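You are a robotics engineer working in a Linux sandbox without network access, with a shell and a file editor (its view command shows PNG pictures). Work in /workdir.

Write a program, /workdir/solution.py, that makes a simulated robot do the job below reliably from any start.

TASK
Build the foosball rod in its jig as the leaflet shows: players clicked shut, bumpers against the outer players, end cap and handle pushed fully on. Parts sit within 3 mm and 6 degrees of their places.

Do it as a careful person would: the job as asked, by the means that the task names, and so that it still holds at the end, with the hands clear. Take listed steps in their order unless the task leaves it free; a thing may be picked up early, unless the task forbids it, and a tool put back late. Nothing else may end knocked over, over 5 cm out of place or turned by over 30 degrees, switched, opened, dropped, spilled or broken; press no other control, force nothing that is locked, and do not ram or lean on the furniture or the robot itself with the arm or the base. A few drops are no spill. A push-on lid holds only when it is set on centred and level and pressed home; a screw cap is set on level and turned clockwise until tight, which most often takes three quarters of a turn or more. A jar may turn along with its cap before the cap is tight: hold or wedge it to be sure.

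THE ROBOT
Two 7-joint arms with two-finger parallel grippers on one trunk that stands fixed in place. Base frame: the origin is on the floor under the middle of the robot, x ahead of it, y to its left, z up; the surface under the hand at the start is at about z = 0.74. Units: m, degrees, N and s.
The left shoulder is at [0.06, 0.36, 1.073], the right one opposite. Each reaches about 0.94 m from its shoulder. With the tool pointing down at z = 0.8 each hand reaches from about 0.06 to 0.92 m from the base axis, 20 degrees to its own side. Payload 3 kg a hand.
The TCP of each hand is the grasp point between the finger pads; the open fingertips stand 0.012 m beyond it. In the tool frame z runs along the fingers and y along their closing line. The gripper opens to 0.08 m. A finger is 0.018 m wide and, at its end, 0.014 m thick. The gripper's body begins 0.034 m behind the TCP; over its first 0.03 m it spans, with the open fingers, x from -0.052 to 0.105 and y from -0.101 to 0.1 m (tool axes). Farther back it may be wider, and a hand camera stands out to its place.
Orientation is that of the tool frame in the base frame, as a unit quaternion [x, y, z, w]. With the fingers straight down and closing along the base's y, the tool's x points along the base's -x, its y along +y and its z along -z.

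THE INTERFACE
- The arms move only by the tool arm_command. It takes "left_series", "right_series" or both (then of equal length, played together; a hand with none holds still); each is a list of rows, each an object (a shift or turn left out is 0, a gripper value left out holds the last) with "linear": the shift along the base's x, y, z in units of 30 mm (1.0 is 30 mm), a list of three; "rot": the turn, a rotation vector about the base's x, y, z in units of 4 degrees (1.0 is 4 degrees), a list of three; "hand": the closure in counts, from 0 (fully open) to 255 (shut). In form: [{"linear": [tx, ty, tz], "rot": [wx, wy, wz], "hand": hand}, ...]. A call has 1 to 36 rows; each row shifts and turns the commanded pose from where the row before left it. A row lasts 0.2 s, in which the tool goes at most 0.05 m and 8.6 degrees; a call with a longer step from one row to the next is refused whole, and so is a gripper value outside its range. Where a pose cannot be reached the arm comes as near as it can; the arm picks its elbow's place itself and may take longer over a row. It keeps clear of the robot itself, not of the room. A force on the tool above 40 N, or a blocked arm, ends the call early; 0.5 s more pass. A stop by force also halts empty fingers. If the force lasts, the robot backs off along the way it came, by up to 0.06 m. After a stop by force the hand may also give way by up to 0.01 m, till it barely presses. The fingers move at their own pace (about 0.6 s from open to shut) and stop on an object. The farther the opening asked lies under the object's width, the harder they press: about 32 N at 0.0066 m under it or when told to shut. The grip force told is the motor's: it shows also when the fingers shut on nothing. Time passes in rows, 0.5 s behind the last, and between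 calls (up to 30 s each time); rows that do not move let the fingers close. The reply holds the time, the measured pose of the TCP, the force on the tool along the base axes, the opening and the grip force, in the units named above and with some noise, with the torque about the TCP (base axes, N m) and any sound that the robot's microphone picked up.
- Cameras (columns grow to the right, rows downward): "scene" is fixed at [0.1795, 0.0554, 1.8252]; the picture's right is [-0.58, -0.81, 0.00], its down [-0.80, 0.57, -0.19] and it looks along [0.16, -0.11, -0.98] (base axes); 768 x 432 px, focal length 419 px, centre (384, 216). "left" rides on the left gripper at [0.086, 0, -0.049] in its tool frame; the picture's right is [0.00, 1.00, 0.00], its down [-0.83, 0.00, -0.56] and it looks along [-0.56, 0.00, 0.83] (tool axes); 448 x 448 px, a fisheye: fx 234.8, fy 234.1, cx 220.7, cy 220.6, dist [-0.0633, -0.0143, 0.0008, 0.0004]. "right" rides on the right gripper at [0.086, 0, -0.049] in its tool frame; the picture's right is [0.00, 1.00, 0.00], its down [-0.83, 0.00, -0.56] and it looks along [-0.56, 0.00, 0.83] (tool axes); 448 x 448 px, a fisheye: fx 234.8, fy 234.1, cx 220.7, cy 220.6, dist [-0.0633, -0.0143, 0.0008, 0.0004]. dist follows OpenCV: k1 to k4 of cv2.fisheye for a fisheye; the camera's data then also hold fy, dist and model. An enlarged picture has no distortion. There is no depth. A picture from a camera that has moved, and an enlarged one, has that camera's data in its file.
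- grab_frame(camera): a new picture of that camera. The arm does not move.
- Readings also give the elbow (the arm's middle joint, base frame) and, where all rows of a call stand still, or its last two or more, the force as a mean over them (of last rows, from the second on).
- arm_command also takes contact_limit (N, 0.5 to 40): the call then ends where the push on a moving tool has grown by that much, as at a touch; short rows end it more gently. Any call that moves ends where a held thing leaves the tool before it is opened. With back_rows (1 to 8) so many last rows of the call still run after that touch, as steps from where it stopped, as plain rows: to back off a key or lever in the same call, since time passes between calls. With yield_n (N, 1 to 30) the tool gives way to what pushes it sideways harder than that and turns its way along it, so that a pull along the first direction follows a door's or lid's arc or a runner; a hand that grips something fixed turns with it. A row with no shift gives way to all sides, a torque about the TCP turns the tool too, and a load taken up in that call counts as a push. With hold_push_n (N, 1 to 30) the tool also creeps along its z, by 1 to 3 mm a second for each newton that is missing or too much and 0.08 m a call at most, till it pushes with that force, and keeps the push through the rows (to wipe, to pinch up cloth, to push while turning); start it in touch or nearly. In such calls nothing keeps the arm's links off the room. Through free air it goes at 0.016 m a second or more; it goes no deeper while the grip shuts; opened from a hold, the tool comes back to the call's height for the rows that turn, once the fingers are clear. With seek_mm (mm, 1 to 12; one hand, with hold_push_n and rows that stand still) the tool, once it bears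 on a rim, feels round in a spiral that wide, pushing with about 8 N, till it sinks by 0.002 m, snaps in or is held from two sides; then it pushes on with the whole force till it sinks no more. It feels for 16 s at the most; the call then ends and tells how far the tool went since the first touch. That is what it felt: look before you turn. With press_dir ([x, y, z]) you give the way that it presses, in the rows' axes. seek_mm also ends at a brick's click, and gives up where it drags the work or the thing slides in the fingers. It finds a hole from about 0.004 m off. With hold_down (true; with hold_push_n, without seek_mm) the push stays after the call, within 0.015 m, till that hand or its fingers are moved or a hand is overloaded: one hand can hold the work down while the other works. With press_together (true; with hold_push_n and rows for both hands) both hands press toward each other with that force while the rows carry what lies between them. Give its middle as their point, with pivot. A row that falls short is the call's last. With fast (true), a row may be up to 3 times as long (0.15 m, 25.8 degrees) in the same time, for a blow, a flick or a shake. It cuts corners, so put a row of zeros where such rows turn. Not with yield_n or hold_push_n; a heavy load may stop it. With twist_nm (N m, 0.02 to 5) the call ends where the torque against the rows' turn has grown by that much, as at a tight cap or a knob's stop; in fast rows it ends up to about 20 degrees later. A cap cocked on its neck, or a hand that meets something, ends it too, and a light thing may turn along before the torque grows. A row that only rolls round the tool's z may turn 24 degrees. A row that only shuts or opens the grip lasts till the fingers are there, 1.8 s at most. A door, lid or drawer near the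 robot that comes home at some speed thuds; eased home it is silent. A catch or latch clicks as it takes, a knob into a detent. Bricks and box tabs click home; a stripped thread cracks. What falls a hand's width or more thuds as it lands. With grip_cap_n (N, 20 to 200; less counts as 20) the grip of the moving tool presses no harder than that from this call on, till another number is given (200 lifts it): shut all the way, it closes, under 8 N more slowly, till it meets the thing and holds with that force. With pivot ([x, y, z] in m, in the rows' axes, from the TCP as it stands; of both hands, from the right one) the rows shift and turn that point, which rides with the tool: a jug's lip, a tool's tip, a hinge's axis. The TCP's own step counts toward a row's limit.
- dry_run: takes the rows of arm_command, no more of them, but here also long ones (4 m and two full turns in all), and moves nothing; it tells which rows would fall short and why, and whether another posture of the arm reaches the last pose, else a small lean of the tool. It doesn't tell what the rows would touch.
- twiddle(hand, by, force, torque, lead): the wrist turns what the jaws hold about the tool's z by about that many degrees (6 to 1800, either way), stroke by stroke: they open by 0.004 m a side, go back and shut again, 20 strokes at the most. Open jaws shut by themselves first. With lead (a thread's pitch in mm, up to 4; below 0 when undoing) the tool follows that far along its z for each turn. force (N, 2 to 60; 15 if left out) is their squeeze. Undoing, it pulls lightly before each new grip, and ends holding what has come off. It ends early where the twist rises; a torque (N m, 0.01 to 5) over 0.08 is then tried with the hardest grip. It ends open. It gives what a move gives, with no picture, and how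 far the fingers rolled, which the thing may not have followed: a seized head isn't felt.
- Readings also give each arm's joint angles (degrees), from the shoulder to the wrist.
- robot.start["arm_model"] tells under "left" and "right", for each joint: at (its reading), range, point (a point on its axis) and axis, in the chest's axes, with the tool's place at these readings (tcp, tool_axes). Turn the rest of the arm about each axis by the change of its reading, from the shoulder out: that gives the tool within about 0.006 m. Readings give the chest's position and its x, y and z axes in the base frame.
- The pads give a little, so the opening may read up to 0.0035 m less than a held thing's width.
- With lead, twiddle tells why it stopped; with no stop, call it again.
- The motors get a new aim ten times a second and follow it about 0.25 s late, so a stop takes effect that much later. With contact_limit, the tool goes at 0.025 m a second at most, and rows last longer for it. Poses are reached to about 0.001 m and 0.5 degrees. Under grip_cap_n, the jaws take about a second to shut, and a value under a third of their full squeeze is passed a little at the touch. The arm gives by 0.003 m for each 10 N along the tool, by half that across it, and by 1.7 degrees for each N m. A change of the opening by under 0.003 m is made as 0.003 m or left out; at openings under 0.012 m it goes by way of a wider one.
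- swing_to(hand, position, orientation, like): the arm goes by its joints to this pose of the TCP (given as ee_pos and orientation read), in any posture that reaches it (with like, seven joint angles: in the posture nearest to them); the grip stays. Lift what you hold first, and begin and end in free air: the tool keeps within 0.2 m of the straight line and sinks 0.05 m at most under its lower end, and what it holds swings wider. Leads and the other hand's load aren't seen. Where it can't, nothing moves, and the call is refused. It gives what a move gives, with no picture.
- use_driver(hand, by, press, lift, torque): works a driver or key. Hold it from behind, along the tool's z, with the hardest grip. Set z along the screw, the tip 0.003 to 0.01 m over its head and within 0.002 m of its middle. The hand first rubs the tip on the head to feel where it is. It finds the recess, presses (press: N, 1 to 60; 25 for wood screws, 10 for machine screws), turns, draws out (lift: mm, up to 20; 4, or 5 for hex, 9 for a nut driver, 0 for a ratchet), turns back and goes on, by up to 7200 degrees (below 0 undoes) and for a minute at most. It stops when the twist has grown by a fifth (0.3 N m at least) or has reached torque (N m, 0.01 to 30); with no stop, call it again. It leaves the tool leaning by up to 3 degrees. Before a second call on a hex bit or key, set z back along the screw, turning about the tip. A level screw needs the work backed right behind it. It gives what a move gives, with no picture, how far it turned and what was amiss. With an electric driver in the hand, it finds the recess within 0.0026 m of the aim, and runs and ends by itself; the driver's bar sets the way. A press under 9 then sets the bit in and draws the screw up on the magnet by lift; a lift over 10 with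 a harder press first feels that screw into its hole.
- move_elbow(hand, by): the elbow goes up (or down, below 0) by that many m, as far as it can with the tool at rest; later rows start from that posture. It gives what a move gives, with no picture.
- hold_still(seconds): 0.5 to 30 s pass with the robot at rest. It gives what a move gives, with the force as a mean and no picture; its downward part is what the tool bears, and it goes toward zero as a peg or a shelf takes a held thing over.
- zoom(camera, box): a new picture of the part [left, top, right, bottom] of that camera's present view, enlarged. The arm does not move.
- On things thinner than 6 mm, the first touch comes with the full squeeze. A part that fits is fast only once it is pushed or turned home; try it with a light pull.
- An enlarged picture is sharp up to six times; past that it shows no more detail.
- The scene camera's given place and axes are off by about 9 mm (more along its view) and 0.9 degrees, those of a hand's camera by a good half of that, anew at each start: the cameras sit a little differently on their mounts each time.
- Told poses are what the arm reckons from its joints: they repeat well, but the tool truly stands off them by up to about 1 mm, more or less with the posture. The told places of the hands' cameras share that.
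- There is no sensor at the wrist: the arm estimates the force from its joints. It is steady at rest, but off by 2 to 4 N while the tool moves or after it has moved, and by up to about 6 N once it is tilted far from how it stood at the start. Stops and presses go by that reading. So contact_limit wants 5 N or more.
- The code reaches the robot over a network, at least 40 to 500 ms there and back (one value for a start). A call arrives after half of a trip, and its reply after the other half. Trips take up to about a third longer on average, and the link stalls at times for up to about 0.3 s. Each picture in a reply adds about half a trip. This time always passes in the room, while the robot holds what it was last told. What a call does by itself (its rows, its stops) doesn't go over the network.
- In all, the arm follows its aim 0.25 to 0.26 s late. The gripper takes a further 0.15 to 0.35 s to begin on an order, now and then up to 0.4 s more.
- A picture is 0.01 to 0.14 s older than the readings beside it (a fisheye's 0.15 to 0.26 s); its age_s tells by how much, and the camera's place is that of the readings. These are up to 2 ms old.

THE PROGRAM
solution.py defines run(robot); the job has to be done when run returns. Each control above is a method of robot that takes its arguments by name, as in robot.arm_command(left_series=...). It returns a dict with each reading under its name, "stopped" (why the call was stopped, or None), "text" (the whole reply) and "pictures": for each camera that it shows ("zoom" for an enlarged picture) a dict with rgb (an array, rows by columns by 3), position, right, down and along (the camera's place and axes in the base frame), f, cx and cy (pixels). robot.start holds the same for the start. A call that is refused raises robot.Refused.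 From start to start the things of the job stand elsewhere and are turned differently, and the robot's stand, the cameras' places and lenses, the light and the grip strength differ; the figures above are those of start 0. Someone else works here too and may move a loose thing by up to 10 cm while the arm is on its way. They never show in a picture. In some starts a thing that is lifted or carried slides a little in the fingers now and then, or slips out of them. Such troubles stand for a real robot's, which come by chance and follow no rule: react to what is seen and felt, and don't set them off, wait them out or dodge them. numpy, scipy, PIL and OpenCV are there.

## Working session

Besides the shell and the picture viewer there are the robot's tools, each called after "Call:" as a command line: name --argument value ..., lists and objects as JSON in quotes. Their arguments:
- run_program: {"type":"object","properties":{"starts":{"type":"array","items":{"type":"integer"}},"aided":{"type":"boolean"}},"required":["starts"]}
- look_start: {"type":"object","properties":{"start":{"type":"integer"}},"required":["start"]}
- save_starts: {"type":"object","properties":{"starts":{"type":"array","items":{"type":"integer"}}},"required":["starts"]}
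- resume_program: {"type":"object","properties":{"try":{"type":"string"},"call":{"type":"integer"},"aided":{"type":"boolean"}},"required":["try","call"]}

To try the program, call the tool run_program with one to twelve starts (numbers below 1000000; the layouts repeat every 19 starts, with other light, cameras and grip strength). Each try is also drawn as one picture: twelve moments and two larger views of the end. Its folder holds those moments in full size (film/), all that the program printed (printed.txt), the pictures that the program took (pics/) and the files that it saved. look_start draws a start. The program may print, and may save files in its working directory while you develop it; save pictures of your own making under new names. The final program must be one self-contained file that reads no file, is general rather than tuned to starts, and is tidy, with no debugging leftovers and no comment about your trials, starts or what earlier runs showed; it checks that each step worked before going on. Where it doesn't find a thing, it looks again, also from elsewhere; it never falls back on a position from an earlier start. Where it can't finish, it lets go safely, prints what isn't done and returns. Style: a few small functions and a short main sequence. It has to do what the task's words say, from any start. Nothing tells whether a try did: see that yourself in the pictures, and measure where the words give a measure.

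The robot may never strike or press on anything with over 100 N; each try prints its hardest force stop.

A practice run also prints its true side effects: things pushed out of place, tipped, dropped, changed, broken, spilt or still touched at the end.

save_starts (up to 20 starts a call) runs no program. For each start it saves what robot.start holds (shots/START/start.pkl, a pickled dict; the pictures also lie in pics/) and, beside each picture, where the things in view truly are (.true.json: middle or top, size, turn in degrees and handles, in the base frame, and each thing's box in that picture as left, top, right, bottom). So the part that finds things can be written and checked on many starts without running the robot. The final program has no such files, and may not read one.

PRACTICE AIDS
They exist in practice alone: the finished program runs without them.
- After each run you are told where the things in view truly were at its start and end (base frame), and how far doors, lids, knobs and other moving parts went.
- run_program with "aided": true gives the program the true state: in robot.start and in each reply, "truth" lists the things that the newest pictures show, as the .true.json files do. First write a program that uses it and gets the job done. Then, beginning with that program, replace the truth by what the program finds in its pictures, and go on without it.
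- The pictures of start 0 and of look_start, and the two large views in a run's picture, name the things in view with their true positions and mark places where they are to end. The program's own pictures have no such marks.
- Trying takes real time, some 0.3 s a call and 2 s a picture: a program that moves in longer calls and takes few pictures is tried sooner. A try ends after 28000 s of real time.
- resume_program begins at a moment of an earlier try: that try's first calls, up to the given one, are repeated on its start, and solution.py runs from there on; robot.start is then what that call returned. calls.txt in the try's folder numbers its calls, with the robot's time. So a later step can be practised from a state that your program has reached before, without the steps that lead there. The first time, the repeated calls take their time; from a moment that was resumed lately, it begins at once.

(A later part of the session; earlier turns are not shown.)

View /workdir/pics/m.png

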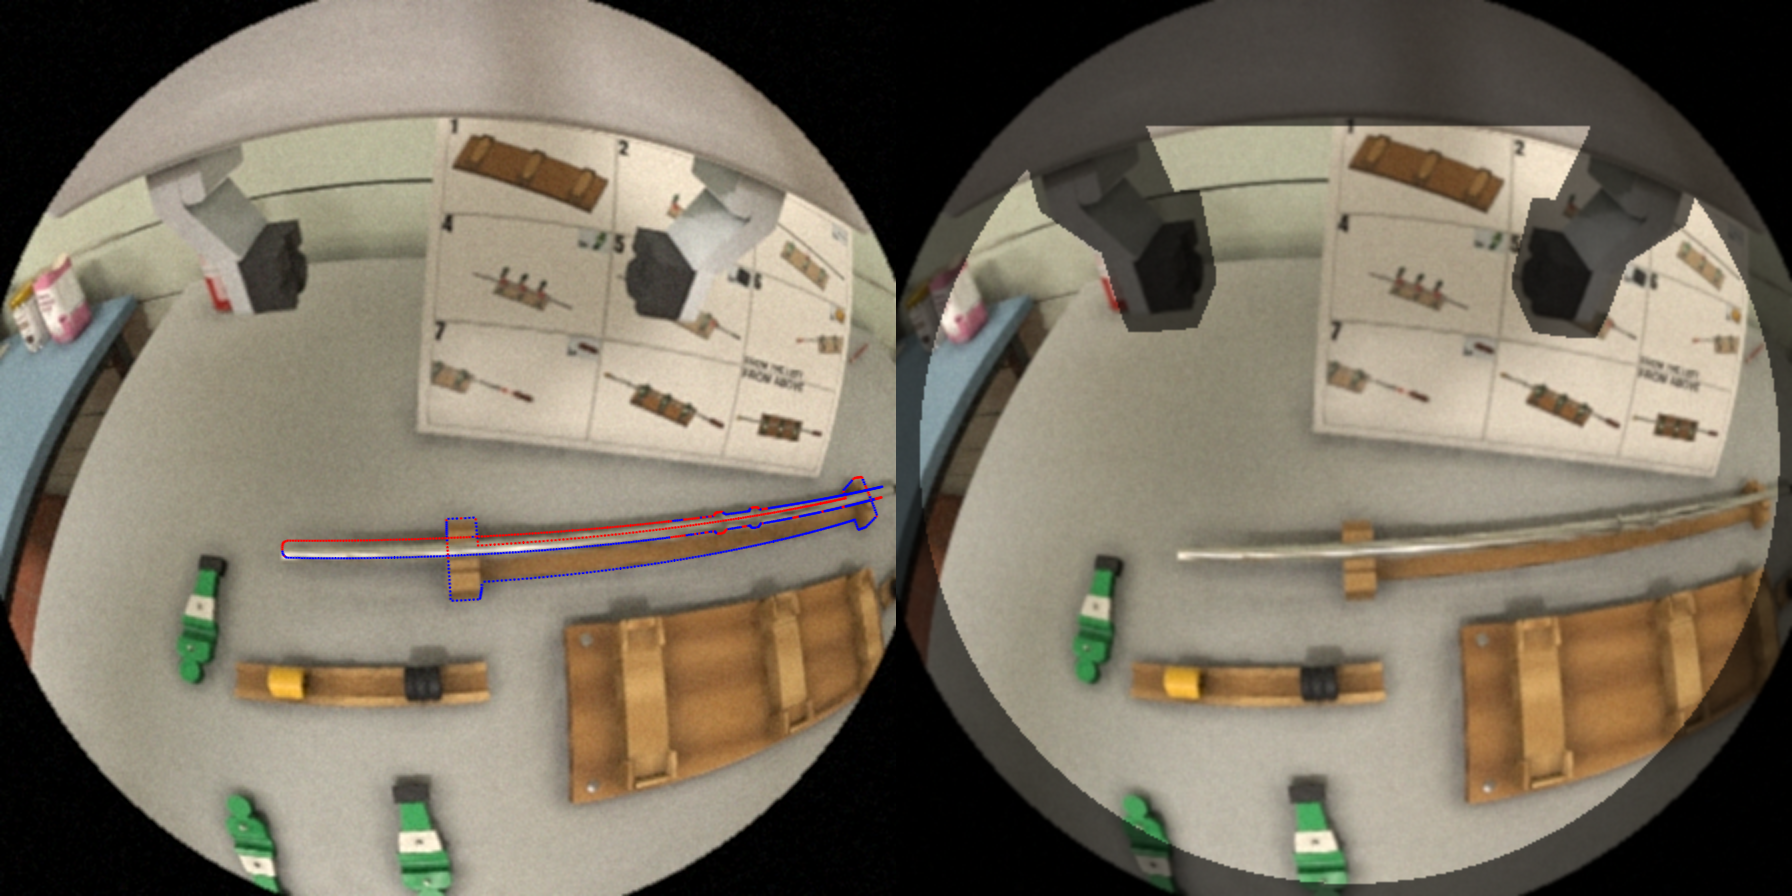

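```bash
cd /workdir && ls dev runs | head -120 && cat dev/vis.py
```

```text
dev:
arm.py
base0.py
cal0.pkl
cal0.py
col.py
data.py
dbg.py
exp1.py
exp10.py
exp11.py
exp12.py
exp13.py
exp2.py
exp3.py
exp4.py
exp5.py
exp6.py
exp7.py
exp8.py
exp9.py
expbase.py
hand.py
jigfit.py
jigs.pkl
lay.py
meas.py
meas2.py
mont.py
off.py
old
t1.py
t2.py
vis.py

runs:
001_start0
003_start0
004_start0
005_start0
006_start0
007_start0
008_start0
008_start11
008_start14
009_start18
010_start0
011_start0
012_start0
013_start0
014_start0
015_start0
016_start0
017_start0
018_start0
019_start0
020_start0
021_start0
022_start19
022_start20
022_start21
022_start22
022_start23
022_start24
022_start25
022_start26
022_start27
022_start28
023_start29
023_start30
023_start31
023_start32
023_start33
023_start34
023_start35
023_start36
023_start37
import cv2
import numpy as np
from scipy.optimize import least_squares
from scipy.spatial import ConvexHull
from scipy.spatial.transform import Rotation

MM = 0.001
TABLE = 0.74


def pose(x=0.0, y=0.0, z=0.0, yaw=0.0, pitch=0.0, roll=0.0):
    """A 4 x 4 frame from a place in metres and turns in degrees."""
    frame = np.eye(4)
    frame[:3, :3] = Rotation.from_euler("ZYX", [yaw, pitch, roll], degrees=True).as_matrix()
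    frame[:3, 3] = x, y, z
    return frame


def nudge(vector):
    """The frame of a small shift and rotation vector."""
    frame = np.eye(4)
    frame[:3, :3] = Rotation.from_rotvec(vector[3:]).as_matrix()
    frame[:3, 3] = vector[:3]
    return frame


def apply(frame, points):
    return np.asarray(points, float) @ frame[:3, :3].T + frame[:3, 3]


inv = np.linalg.inv


def slab(outline, low, high):
    """Corners of a prism whose outline is given as (x, half width) pairs, in mm."""
    return np.array([(x, s * w, z) for x, w in outline for s in (-1, 1) for z in (low, high)], float)


def turned(profile, order=(0, 1, 2)):
    """Points of a body of revolution given as (place along the axis, radius) pairs, in mm."""
    angles = np.linspace(0, 2 * np.pi, 20, endpoint=False)
    return np.array([(x, r * np.cos(a), r * np.sin(a)) for x, r in profile for a in angles])[:, order]


class Shape:
    """A thing made of coloured convex solids."""

    def __init__(self, name, *solids, step=1.5, plain=()):
        self.name, self.step, self.plain = name, step * MM, plain
        self.colours = np.array([colour for colour, _ in solids] + [""])
        self.solids = [points * MM for _, points in solids]
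        self.low, self.high = np.vstack(self.solids).min(axis=0), np.vstack(self.solids).max(axis=0)
        self.planes, edges = [], []
        for index, points in enumerate(self.solids):
            hull = ConvexHull(points)
            self.planes.append(np.unique(hull.equations.round(7), axis=0))
            for face, corners in enumerate(hull.simplices):
                for k, other in enumerate(hull.neighbors[face]):
                    if other > face:
                        a, b = hull.points[np.delete(corners, k)]
                        edges.append([index, *a, *b, *hull.equations[face], *hull.equations[other]])
        self.edges = np.array(edges)

    def cast(self, origins, rays):
        """Which solid each ray meets first (-1 for none), and after how many ray lengths."""
        which, depth = np.full(len(rays), -1), np.full(len(rays), np.inf)
        for index, planes in enumerate(self.planes):
            slope = rays @ planes[:, :3].T + 1e-12
            reach = -(origins @ planes[:, :3].T + planes[:, 3]) / slope
            enter = np.where(slope < 0, reach, 0).max(axis=1)
            hit = (enter < np.where(slope > 0, reach, np.inf).min(axis=1)) & (enter < depth)
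            which[hit], depth[hit] = index, enter[hit]
        return which, depth

    def top(self, places):
        """The colours and the points of the upper surface over places (x, y); the colour is empty beside the shape."""
        which, depth = self.cast(np.insert(places, 2, 1, axis=1), np.tile([0, 0, -1], (len(places), 1)))
        return self.colours[which], np.insert(places, 2, 1 - depth, axis=1)

    def skin(self, step=3 * MM):
        """Points all over the upper surface, and their colours."""
        colours, points = self.top(np.mgrid[self.low[0]:self.high[0]:step, self.low[1]:self.high[1]:step].reshape(2, -1).T + step / 3)
        return points[colours != ""], colours[colours != ""]

    def outline(self, eye):
        """Points on the colour borders seen from the eye, their outward directions and both colours."""
        facing = [self.edges[:, k:k + 4] @ np.append(eye, 1) > 0 for k in (7, 11)]
        edges = self.edges[facing[0] != facing[1]]
        counts = np.ceil(np.linalg.norm(edges[:, 4:7] - edges[:, 1:4], axis=1) / self.step).astype(int)
        edges = np.repeat(edges, counts, axis=0)
        along = edges[:, 4:7] - edges[:, 1:4]
        points = edges[:, 1:4] + along * np.concatenate([(np.arange(n) + 0.5) / n for n in counts])[:, None]
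        out = np.cross(along, points - eye)
        out *= (np.sign((out * (edges[:, 7:10] + edges[:, 11:14])).sum(axis=1)) / np.linalg.norm(out, axis=1))[:, None]
        inner, _ = self.cast(eye, points - 0.2 * MM * out - eye)
        outer, depth = self.cast(eye, points + 0.6 * MM * out - eye)
        inside, outside = self.colours[edges[:, 0].astype(int)], self.colours[outer]
        keep = (self.colours[inner] == inside) & (inside != outside) & (depth > 0.98)
        return points[keep], out[keep], inside[keep], outside[keep]


def ramp(values, zero, one):
    return np.clip((values - zero) / (one - zero), 0, 1)


def colour_maps(rgb):
    """How much each pixel looks like each colour, judged against the grey of the table."""
    logs = np.log(cv2.GaussianBlur(rgb, (0, 0), 0.7) + 4)
    warm, golden = logs[..., 0] - logs[..., 1], logs[..., 1] - logs[..., 2]
    for _ in range(3):
        tint = np.hypot(warm, golden) + (logs[..., 1] < np.log(60))
        grey = tint <= max(0.22, np.percentile(tint, 1))
        warm, golden = warm - np.median(warm[grey]), golden - np.median(golden[grey])
    bright = np.exp(logs.max(axis=2) - np.median(logs.max(axis=2)[grey]))
    wood = ramp(warm, 0.06, 0.18) * ramp(golden, 0.1, 0.26)
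    return {
        "green": ramp(-warm, 0.2, 0.6),
        "wood": wood,
        "nest": wood,
        "stripe": ramp(golden + 0.6 * warm, 0.15, 0.5) * ramp(warm, -0.5, -0.2),
        "yellow": ramp(golden - 1.5 * warm, 0.15, 0.4) * ramp(warm, 0.0, 0.1) * ramp(bright, 0.6, 0.9),
        "red": ramp(warm - golden, -0.05, 0.1) * ramp(warm, 0.2, 0.35),
        "black": ramp(bright, 0.7, 0.45) * ramp(np.hypot(warm, golden), 0.45, 0.25),
        "paper": 2 * np.clip(np.log(bright), -0.3, 0.6) * ramp(np.hypot(warm, golden), 0.35, 0.2),
    }


def sample(image, spots):
    """The values of an image at a list or a grid of pixel places."""
    grid = spots.reshape(len(spots), -1, 2).astype(np.float32)
    return cv2.remap(image, grid, None, cv2.INTER_LINEAR).reshape(spots.shape[:-1] + image.shape[2:])


class View:
    """A picture of a hand camera, with the camera's frame."""

    def __init__(self, picture, mount):
        self.lens = picture
        self.rgb = picture["rgb"].astype(np.float32)
        self.maps = colour_maps(self.rgb)
        self.unexplained = {colour: image.copy() for colour, image in self.maps.items()}
        rows, columns = np.indices(self.rgb.shape[:2])
        self.clear = ((np.hypot(columns - picture["cx"], rows - picture["cy"]) < 215) & (rows < 385)).astype(np.float32)
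        axes = np.column_stack([picture["right"], picture["down"], picture["along"]])
        self.frame = nudge([*picture["position"], *Rotation.from_matrix(axes).as_rotvec()]) @ mount

    def project(self, points):
        """Pixels of points given in the camera's frame."""
        lens = self.lens
        off_axis = np.hypot(points[..., 0], points[..., 1]) + 1e-12
        angle = np.minimum(np.arctan2(off_axis, points[..., 2]), 1.5)
        radius = angle * np.polyval([*lens["dist"][::-1], 1], angle ** 2)
        return points[..., :2] * (radius / off_axis)[..., None] * [lens["f"], lens["fy"]] + [lens["cx"] - 0.5, lens["cy"] - 0.5]

    def values(self, image, points):
        """What one of the view's maps holds at points given in the base frame."""
        return sample(image, self.project(apply(inv(self.frame), points)))

    def blank(self, images, shape, frame, margin=2):
        """Wipe a shape out of some of the view's maps."""
        covered = np.zeros(self.clear.shape, np.uint8)
        for index in range(len(shape.solids)):
            edges = shape.edges[shape.edges[:, 0] == index]
            points = np.linspace(edges[:, 1:4], edges[:, 4:7], 6).reshape(-1, 3)
            pixels = self.project(apply(inv(self.frame) @ frame, points))
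            cv2.fillConvexPoly(covered, cv2.convexHull(np.rint(pixels).astype(np.int32)), 1)
        covered = cv2.dilate(covered, np.ones((2 * margin + 1,) * 2, np.uint8))
        for image in images:
            image[covered > 0] = 0

    def borders(self, shape, placed, reach):
        """Where the colour borders of a shape, placed in the camera's frame, show within reach (m) of their places."""
        points, out, inside, outside = shape.outline(inv(placed)[:3, 3])
        spots = self.project(apply(placed, points))
        seen = sample(self.clear, spots) > 0.5
        if not seen.any():
            return np.zeros((0, 3)), np.zeros((0, 2)), np.zeros((0, 2)), np.zeros(0)
        points, out, inside, outside, spots = (a[seen] for a in (points, out, inside, outside, spots))
        normals = self.project(apply(placed, points + MM * out)) - spots
        scale = np.linalg.norm(normals, axis=1, keepdims=True)
        normals /= scale
        span = np.maximum(reach / MM * scale, 1.5)
        offsets = np.arange(-np.ceil(span.max()) - 2.5, np.ceil(span.max()) + 3, 0.5)
        lines = spots[:, None] + offsets[:, None] * normals[:, None]
        rgb = sample(self.rgb, lines)
        slope = np.linalg.norm(rgb[:, 5:-3] - rgb[:, 3:-5], axis=2)
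        change = np.zeros_like(slope)
        for colour, image in self.maps.items():
            side = (inside == colour).astype(float) - (outside == colour)
            if side.any():
                amount = sample(image, lines)
                change += side[:, None] * (amount[:, :-8] - amount[:, 8:])
        plain = np.isin(inside, shape.plain)
        change[plain] = np.maximum(change[plain], 0.3)
        offsets = offsets[4:-4]
        score = slope * np.clip(change, 0, 0.6) * np.exp(-0.7 * (offsets / span) ** 2) * (abs(offsets) <= span)
        rows, best = np.arange(len(points)), score.argmax(axis=1).clip(1, len(offsets) - 2)
        before, peak, after = (slope[rows, best + k] for k in (-1, 0, 1))
        shift = np.clip((after - before) / np.maximum(2 * (2 * peak - before - after), 1e-3), -1, 1)
        spots = spots + (offsets[best] + 0.5 * shift)[:, None] * normals
        return points, normals, spots, ramp(score[rows, best], 1.0, 8.0)


def refine(shape, frame, views, slack, mount_slack=(0,) * 6, reaches=(5, 3, 2, 1.2, 0.8)):
    """Fit a shape's frame to the views, by the given slack (mm, degrees) along and about its axes.

    Returns the frame, the share of its borders that the views confirm, and the correction of the camera's mount.
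    """
    scale = np.concatenate([slack, mount_slack]) * np.tile([MM] * 3 + [np.radians(1)] * 3, 2)
    state = np.zeros(12)

    def placed(view, state):
        return inv(view.frame @ nudge(state[6:] * scale[6:])) @ frame @ nudge(state[:6] * scale[:6])

    def errors(state):
        return np.concatenate([((view.project(apply(placed(view, state), points)) - spots) * normals).sum(axis=1)
                               for view, (points, normals, spots, _) in zip(views, found)])

    for reach in reaches:
        found = [view.borders(shape, placed(view, state), reach * MM) for view in views]
        trust = np.concatenate([f[3] for f in found])
        base = errors(state)
        slopes = np.column_stack([(errors(state + 1e-3 * e) - base) / 1e-3 if s else 0 * base
                                  for e, s in zip(np.eye(12), scale)])
        step = np.zeros(12)
        for width in np.geomspace(3 * reach, 0.5 * reach + 0.2, 6):
            weights = trust / (1 + ((base + slopes @ step) / width) ** 2) ** 2 * 0.5
            step = np.linalg.solve(slopes.T * weights @ slopes + np.eye(12), -slopes.T * weights @ base - state)
        state += step
    share = (trust * (abs(errors(state)) < 1.2)).sum() / max(len(trust), 20)
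    return frame @ nudge(state[:6] * scale[:6]), share, nudge(state[6:] * scale[6:])


def search(shape, views, table, height, yaws, grid=3 * MM):
    """Frames, best first, at which a shape lying flat matches the colours that are not yet explained in the views."""
    plane = apply(table, np.moveaxis(np.mgrid[-0.2:0.42:grid, -0.66:0.66:grid, height:height + 0.5:1][..., 0], 0, -1))
    colours = [c for c in views[0].maps if c in shape.colours and c != "stripe"]
    maps, total = 0, 1e-3
    for view in views:
        points = apply(inv(view.frame), plane)
        pixels, distance = view.project(points), np.linalg.norm(points, axis=2)
        weight = sample(view.clear, pixels) * (distance < 0.7) / distance ** 8
        maps, total = maps + weight * np.array([sample(view.unexplained[c], pixels) for c in colours]), total + weight
    maps = (maps / total).astype(np.float32)
    radius = int(np.linalg.norm(np.maximum(-shape.low, shape.high)[:2]) / grid) + 4
    places = np.mgrid[-radius:radius + 1, -radius:radius + 1].reshape(2, -1).T * grid
    labels = shape.top(places)[0].reshape(2 * radius + 1, -1)
    labels[labels == "nest"] = "wood"
    around = cv2.dilate(np.uint8(labels != ""), np.ones((7, 7), np.uint8)) * (labels == "")
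    kernels = [np.float32((labels == c) / (labels == c).sum() - around / around.sum()) for c in colours]
    scores = np.zeros((len(yaws), *plane.shape[:2]), np.float32)
    for score, yaw in zip(scores, yaws):
        turn = cv2.getRotationMatrix2D((radius, radius), float(yaw), 1)
        for image, kernel in zip(maps, kernels):
            score += cv2.filter2D(image, -1, cv2.warpAffine(kernel, turn, kernel.shape), borderType=cv2.BORDER_CONSTANT)
    best, turns, found = scores.max(axis=0) / len(colours), scores.argmax(axis=0), []
    while len(found) < 8 and (best.max() > 0.3 or not found):
        cell = np.unravel_index(best.argmax(), best.shape)
        found.append((best[cell], pose(*plane[cell][:2], TABLE, yaws[turns[cell]])))
        best[np.linalg.norm(plane - plane[cell], axis=2) < 0.45 * max(shape.high - shape.low)] = 0
    return found


def player(name, *extras):
    """A player half, with its origin under the groove's middle and its head towards +x."""
    return Shape(name, ("black", slab([(-64, 11), (-51, 11)], 0, 11)), ("green", slab([(-51, 7), (-29, 9)], 0, 11)),
                 ("white", slab([(-29, 11), (-12, 13)], 0, 11)), ("green", slab([(22, 5), (25, 5)], 0, 11)), *extras)


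def head(*profile):
    return "green", turned(profile, (1, 2, 0)) + [31, 0, 0]


def channel(name, length, width):
    """A parts rest: a floor between two rails."""
    rail = slab([(-length / 2, 2), (length / 2, 2)], 0, 7.5)
    return Shape(name, ("wood", slab([(-length / 2, width / 2), (length / 2, width / 2)], 0, 5)),
                 *[("wood", rail + [0, s * (width / 2 - 2), 0]) for s in (-1, 1)], step=2.5)


PITCH, FLOOR, HALF, TIP = 130 * MM, 30 * MM, 11 * MM, 342 * MM
BACK = player("player back", ("green", slab([(-12, 15), (-6, 15)], 0, 11)), ("green", slab([(-6, 15), (6, 15)], 0, 5)),
              ("green", slab([(6, 15), (17, 15), (22, 10)], 0, 11)), head((0, 9), (11, 9)))
FRONT = player("player front", ("green", slab([(-12, 15), (17, 15), (22, 10)], 0, 11)), head((0, 9), (7, 9), (11, 5)),
               *[("stripe", slab([(-10.5, 2.2), (19.5, 2.2)], 11, 11.1) + [0, y, 0]) for y in (-8, 0, 8)])
BUMPER = Shape("bumper", ("black", turned([(-11, 9.5), (-9, 12), (9, 12), (11, 9.5)])))
CAP = Shape("end cap", ("yellow", turned([(-12, 7), (-9, 10.5), (11, 10.5), (12, 9.5)])))
HANDLE = Shape("handle", ("red", turned([(-47.5, 9.5), (-45, 13), (-39, 15), (10, 15), (33, 14)])),
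               ("red", turned([(33, 14), (41, 15), (46, 15), (47.5, 13.5)])))
ROD = Shape("rod", ("steel", turned([(-289.5, 6), (340, 6), (342, 4.8)], (1, 0, 2))),
            ("black", turned([(-339.5, 6.05), (-289.5, 6.05)], (1, 0, 2))),
            ("steel", turned([(-342, 4.8), (-339.5, 6)], (1, 0, 2))),
            *[("steel", turned([(s * 16, 6), (s * 18, 8.5), (s * 21.5, 8.5)], (1, 0, 2))) for s in (-1, 1)],
            step=2, plain=("steel",))
JIG = Shape("jig", ("wood", slab([(-75.5, 174.5), (51.5, 174.5)], 0, 13.7)),
            *[(colour, slab(outline, low, high) + [0, y, 0]) for y in (-130, 0, 130) for colour, outline, low, high in (
                ("wood", [(-69.5, 16.4), (-50, 16.4)], 13.7, 35.6), ("wood", [(-50, 14), (27, 14)], 13.7, 29.9),
                ("nest", [(-48, 14), (22, 14)], 29.9, 30), ("wood", [(27, 14.4), (45.5, 14.4)], 13.7, 35.6))],
            step=2.5, plain=("nest",))
ROD_REST = Shape("rod rest", ("wood", slab([(-13, 210), (13, 210)], 0, 6)),
                 *[("wood", slab([(-26, 10), (26, 10)], 0, 24) + [0, y, 0]) for y in (-220, 220)], step=3)
RESTS = channel("short rest", 170, 26), channel("long rest", 200, 29)
LEAFLET_EDGE = Shape("leaflet's edge", ("paper", slab([(0, 210), (30, 210)], 0, 1)))
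LEAFLET = Shape("leaflet", *[("paper", slab([(x - 4, 216), (200, 216)], 0, 2 * x + 10)) for x in range(0, 140, 5)])
```

```bash
cd /workdir && cat dev/arm.py
```

```text
class Unfinished(Exception):
    """A step could not be done."""


def numbers(frame):
    """Place and yaw, pitch and roll of a frame."""
    return np.concatenate([frame[:3, 3], Rotation.from_matrix(frame[:3, :3]).as_euler("ZYX", degrees=True)])


def lifted(frame, by):
    return pose(z=by) @ frame


def at_height(frame, height):
    return lifted(frame, height - frame[2, 3])


def gap(one, other):
    """Distance (mm) and angle (degrees) between two frames."""
    between = inv(one) @ other
    return np.linalg.norm(between[:3, 3]) / MM, np.degrees(Rotation.from_matrix(between[:3, :3]).magnitude())


FINGER = Shape("finger", ("pad", slab([(-9, 7.25), (9, 7.25)], -12, 12) + [0, 7.25, 0]),
               ("arm", np.array([(x, y, z) for x in (-9, 9) for y, z in ((6, 12), (15, 12), (27, 26), (27, 40), (12, 40))])))


class Link:
    """Calls the robot and keeps its newest readings."""

    def __init__(self, robot):
        self.robot, self.reading = robot, dict(robot.start)

    def call(self, control, **arguments):
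        reply = getattr(self.robot, control)(**arguments)
        self.reading.update(reply)
        return reply

    def play(self, paths, **options):
        """Lead one or both hands through lists of frames. Returns why they were stopped, or None."""
        for first in range(0, max(map(len, paths.values())), 36):
            series = {arm.side + "_series": arm.rows(path[first:first + 36]) for arm, path in paths.items()}
            stopped = self.call("arm_command", **series, **options)["stopped"]
            for arm, path in paths.items():
                arm.arrive(path[first:first + 36][-1])
            if stopped:
                return stopped
        return None


class Arm:
    """An arm. Its frame lies at the TCP, with z up the hand and the camera behind it on the -x side."""

    def __init__(self, link, side):
        self.link, self.side, self.sign = link, side, 1 if side == "left" else -1
        self.mount, self.aim = np.eye(4), self.frame

    def read(self, name):
        return np.array(self.link.reading[f"{self.side}_{name}"])

    @property
    def frame(self):
        turn = Rotation.from_quat(self.read("orientation")).as_rotvec()
        return nudge([*self.read("ee_pos"), *turn]) @ pose(pitch=180)

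    def twist(self, frame):
        """How far the wrist is turned from the middle of its range."""
        x, y, _, yaw, _, _ = numbers(frame)
        return (yaw - np.degrees(np.arctan2(y - 0.36 * self.sign, x - 0.06)) + 45 * self.sign + 180) % 360 - 180

    def steps(self, start, end, step):
        """Frames along the way between two frames, turning the way that the wrist can."""
        first, last = numbers(start), numbers(end)
        turn = self.twist(end) - self.twist(start)
        last[3] = first[3] + turn + (last[3] - first[3] - turn + 180) % 360 - 180
        count = int(max(np.linalg.norm((last - first)[:3]) / step, np.linalg.norm((last - first)[3:]) / 8)) + 1
        return [pose(*(first + (last - first) * k / count)) for k in range(1, count + 1)]

    def rows(self, frames):
        return [{"linear": ((b[:3, 3] - a[:3, 3]) / 0.03).tolist(),
                 "rot": (Rotation.from_matrix(b[:3, :3] @ a[:3, :3].T).as_rotvec(degrees=True) / 4).tolist()}
                for a, b in zip([self.aim, *frames], frames)]

    def arrive(self, target):
        """Reckon where the arm now aims. It lands with a little scatter, so small misses count only in part."""
        miss = inv(target) @ self.frame
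        share = 0.4 if gap(target, self.frame)[0] < 1.2 and not self.link.reading["stopped"] else 1
        self.aim = target @ nudge(share * np.append(miss[:3, 3], Rotation.from_matrix(miss[:3, :3]).as_rotvec()))

    def move(self, *targets, step=0.04, **options):
        path = [f for start, end in zip([self.aim, *targets], targets) for f in self.steps(start, end, step)]
        return self.link.play({self: path}, **options)

    def settle(self, target):
        """Go to a frame and correct what the arm falls short of it."""
        for _ in range(4):
            if self.move(target, step=0.01) or max(gap(self.frame, target)) < 0.6:
                break

    def grip(self, width, **options):
        self.link.call("arm_command", **{self.side + "_series": [{"hand": 255 * (1 - width / 0.08)}]}, **options)

    def look(self):
        view = View(self.link.call("grab_frame", camera=self.side)["pictures"][self.side], self.mount)
        for turn in (0, 180):
            view.blank([view.clear], FINGER, self.frame @ pose(yaw=turn) @ pose(y=self.read("gripper_width") / 2), 3)
        return view


def gaze(point, distance, yaw=0.0, pitch=0.0):
    """The hand's frame that puts a point on the camera's axis."""
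    return pose(*point, yaw, pitch) @ pose(0.086 - 0.56 * distance, 0, 0.83 * distance - 0.049)
```

```bash
cd /workdir && cat dev/data.py dev/t2.py dev/dbg.py dev/exp13.py
```

```text
import sys; sys.path.insert(0,'/workdir/dev'); sys.path.insert(0,'/workdir')
from dbg import *
import tab
def survey(s):
    d=pickle.load(open(glob.glob(f'/workdir/runs/02[23]_start{s}/survey.pkl')[0],'rb'))
    seen={}
    import os; os.chdir('/workdir')
    for t in sum(d['truth'],[])+tab.truth(s%19): seen.setdefault((t['name'],tuple(np.round(t['centre'][:2],2))),t)
    T=[]
    for t in seen.values():
        if not any(u['name']==t['name'] and np.hypot(*np.subtract(u['centre'],t['centre'])[:2])<0.01 for u in T): T.append(t)
    d['truth']=T
    return d
import sys,time; sys.path.insert(0,'/workdir/dev')
from data import *
import types
S=types.ModuleType('S'); exec(open('/workdir/dev/vis.py').read()+open('/workdir/dev/arm.py').read(),S.__dict__)
def view(p,mount,width=0.08):
    v=S.View(p,np.eye(4)); cam=v.frame.copy(); v.frame=cam@mount
    C=np.eye(4); C[:3,:3]=np.column_stack([[0,1,0],[-0.829,0,-0.559],[-0.559,0,0.829]]); C[:3,3]=[0.086,0,-0.049]
    hand=cam@S.inv(C)@S.pose(pitch=180)
    for turn in (0,180): v.blank([v.clear],S.FINGER,hand@S.pose(yaw=turn)@S.pose(y=width/2),3)
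    return v
def views_of(d): return [view(p,d[s][1]) for s in ('left','right') for p in d[s][2][6:]]
if __name__=='__main__':
  ims=[]
  for s in range(19,38):
    if s==22: continue
    d=survey(s); V=views_of(d); jig=d['right'][0]; t0=time.time()
    for v in V: v.blank([v.unexplained['wood']],S.JIG,jig,4)
    T={t['name']:t for t in d['truth']}
    f=S.search(S.LEAFLET_EDGE,V,jig,0.003,np.arange(-27,28,1.5),4*S.MM)
    L=T['leaflet']; E=S.pose(*L['centre'][:2],0.74,L['yaw']+90)@S.pose(-0.0965)
    print(s,'leaf',[round(float(x[0]),2) for x in f[:3]],six(S.inv(E)@f[0][1])[[0,1,3]],end=' ')
    f=S.search(S.ROD_REST,V,jig,0.008,np.arange(-20,21,1.5))
    L=T['rod rest']; E=S.pose(*L['centre'][:2],0.74,L['yaw']+90)
    R,q,_=S.refine(S.ROD_REST,f[0][1],V,(5,5,0,0,0,2))
    print('rest',[round(float(x[0]),2) for x in f[:3]],six(S.inv(E)@f[0][1])[[0,1,3]],six(S.inv(E)@R)[[0,1,3]],round(q,2),end=' ')
    L=T['steel rod']; E=S.pose(*L['centre'],L['yaw'])
    Q,q,_=S.refine(S.ROD,R@S.pose(z=0.028),V,(3,10,0,0,0,0.5),reaches=(8,5,3,2,1.2))
    print('rod',six(S.inv(E)@Q)[[0,1,3]],round(q,2),round(time.time()-t0,1))
    if s==19:
        ims=[overlay(S,v,[(S.ROD_REST,R),(S.ROD,Q)],sc=2) for v in V[:1]]+[cv2.resize((V[0].rgb*(0.4+0.6*V[0].clear[...,None])).astype('u1'),None,fx=2,fy=2)]
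  save([i[::-1,::-1] for i in ims],2)
import numpy as np, cv2, json, glob, pickle
from PIL import Image
def load(path):
    d=json.load(open(path.replace('.png','.json'))); d['rgb']=np.array(Image.open(path).convert('RGB')); return d
def overlay(S,v,items,sc=2,reach=1.0,crop=False):
    im=cv2.resize(v.lens['rgb'],None,fx=sc,fy=sc,interpolation=cv2.INTER_CUBIC); U=[]
    for shape,T in items:
        pl=S.inv(v.frame)@T
        p,n,s,t=v.borders(shape,pl,reach*S.MM)[:4]
        u=v.project(S.apply(pl,p)); e=abs(((u-s)*n).sum(1)); U.append(u)
        for uu,tt,ee in zip(u,t,e):
            cv2.circle(im,tuple(np.round(((uu+.5)*sc-.5)*16).astype(int)),10,(0,0,255) if tt>.4 and ee<1.2 else (255,0,0),-1,cv2.LINE_AA,4)
    if crop:
        U=np.vstack(U); c=(U.min(0)+U.max(0))/2*sc; h=(np.ptp(U,axis=0).max()/2+12)*sc
        im=cv2.resize(cv2.getRectSubPix(im,(int(2*h),int(2*h)),tuple(c)),(crop,crop),interpolation=cv2.INTER_AREA)
    return im
def save(ims,cols,path='/workdir/pics/m.png'):
    h=max(i.shape[0] for i in ims); w=max(i.shape[1] for i in ims)
    W=np.zeros((h*((len(ims)+cols-1)//cols),w*cols,3),np.uint8)
    for k,i in enumerate(ims): W[k//cols*h:k//cols*h+i.shape[0],k%cols*w:k%cols*w+i.shape[1]]=i
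    Image.fromarray(W).save(path)
def six(T):
    from scipy.spatial.transform import Rotation
    return np.round(np.r_[T[:3,3]*1000,Rotation.from_matrix(T[:3,:3]).as_euler('ZYX',degrees=True)],2)
np.set_printoptions(suppress=True,linewidth=160)


def find_jig(views):
    found = [(score, frame, view) for view in views for frame, score in search(JIG, view, TABLE + 0.018, range(-21, 22, 3), 5 * MM)[:1]]
    _, frame, view = max(found, key=lambda f: f[0])
    return refine(JIG, frame, [view], (20, 20, 0, 0, 0, 3), reaches=(10, 6, 4, 2, 1.5))[:2]


def park(arm, jig):
    return pose(0.42, np.clip(jig[1, 3] + 0.5 * arm.sign, -0.6, 0.6), 0.98)

CAL = ((0.13, 0.2, -150, 15), (0.1, 0.24, -85, 0), (0.0, 0.2, -50, 20), (-0.02, 0.19, 0, -5), (0.07, 0.27, 0, 20), (0.14, 0.19, 35, 5))

def calibrate(arm, jig):
    views = []
    for y, distance, yaw, pitch in CAL:
        target = gaze(apply(jig, [-0.01, y * arm.sign, 0.025]), distance, yaw * arm.sign, pitch)
        s = arm.move(target)
        if s or gap(arm.frame, target)[0] > 3: print("short", arm.side, y, distance, s, gap(arm.frame, target))
        views.append(arm.look())
    for reaches in ((12, 9, 6, 4, 3), (3, 2, 1.2, 0.8)):
        jig, share, mount = refine(JIG, jig, views, (20, 20, 0, 0, 0, 3), (5, 5, 5, 0.6, 0.6, 0.6), reaches)
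        arm.mount = arm.mount @ mount
        for view in views:
            view.frame = view.frame @ mount
    print(arm.side, numbers(jig).round(4)[[0, 1, 3]], round(share, 2))
    return jig, views


def run(robot):
    import pickle
    link = Link(robot)
    left, right = Arm(link, "left"), Arm(link, "right")
    jig, share = find_jig([View(robot.start["pictures"][s], np.eye(4)) for s in ("left", "right")])
    out = {"truth": []}
    right.move(park(right, jig))
    for arm in (left, right):
        j, views = calibrate(arm, jig)
        for x, y, distance, pitch in ((0.2, 0.25, 0.38, -3), (0.02, 0.16, 0.34, 17), (0.03, 0.45, 0.34, 17)):
            target = gaze(apply(jig, [x, y * arm.sign, 0]), distance, 0, pitch)
            s = arm.move(target)
            if s or gap(arm.frame, target)[0] > 3: print("short", arm.side, x, y, s, gap(arm.frame, target))
            views.append(arm.look()); out["truth"].append(link.reading.get("truth"))
        out[arm.side] = (j, arm.mount, [v.lens for v in views])
        arm.move(park(arm, jig))
    pickle.dump(out, open("survey.pkl", "wb"))
```

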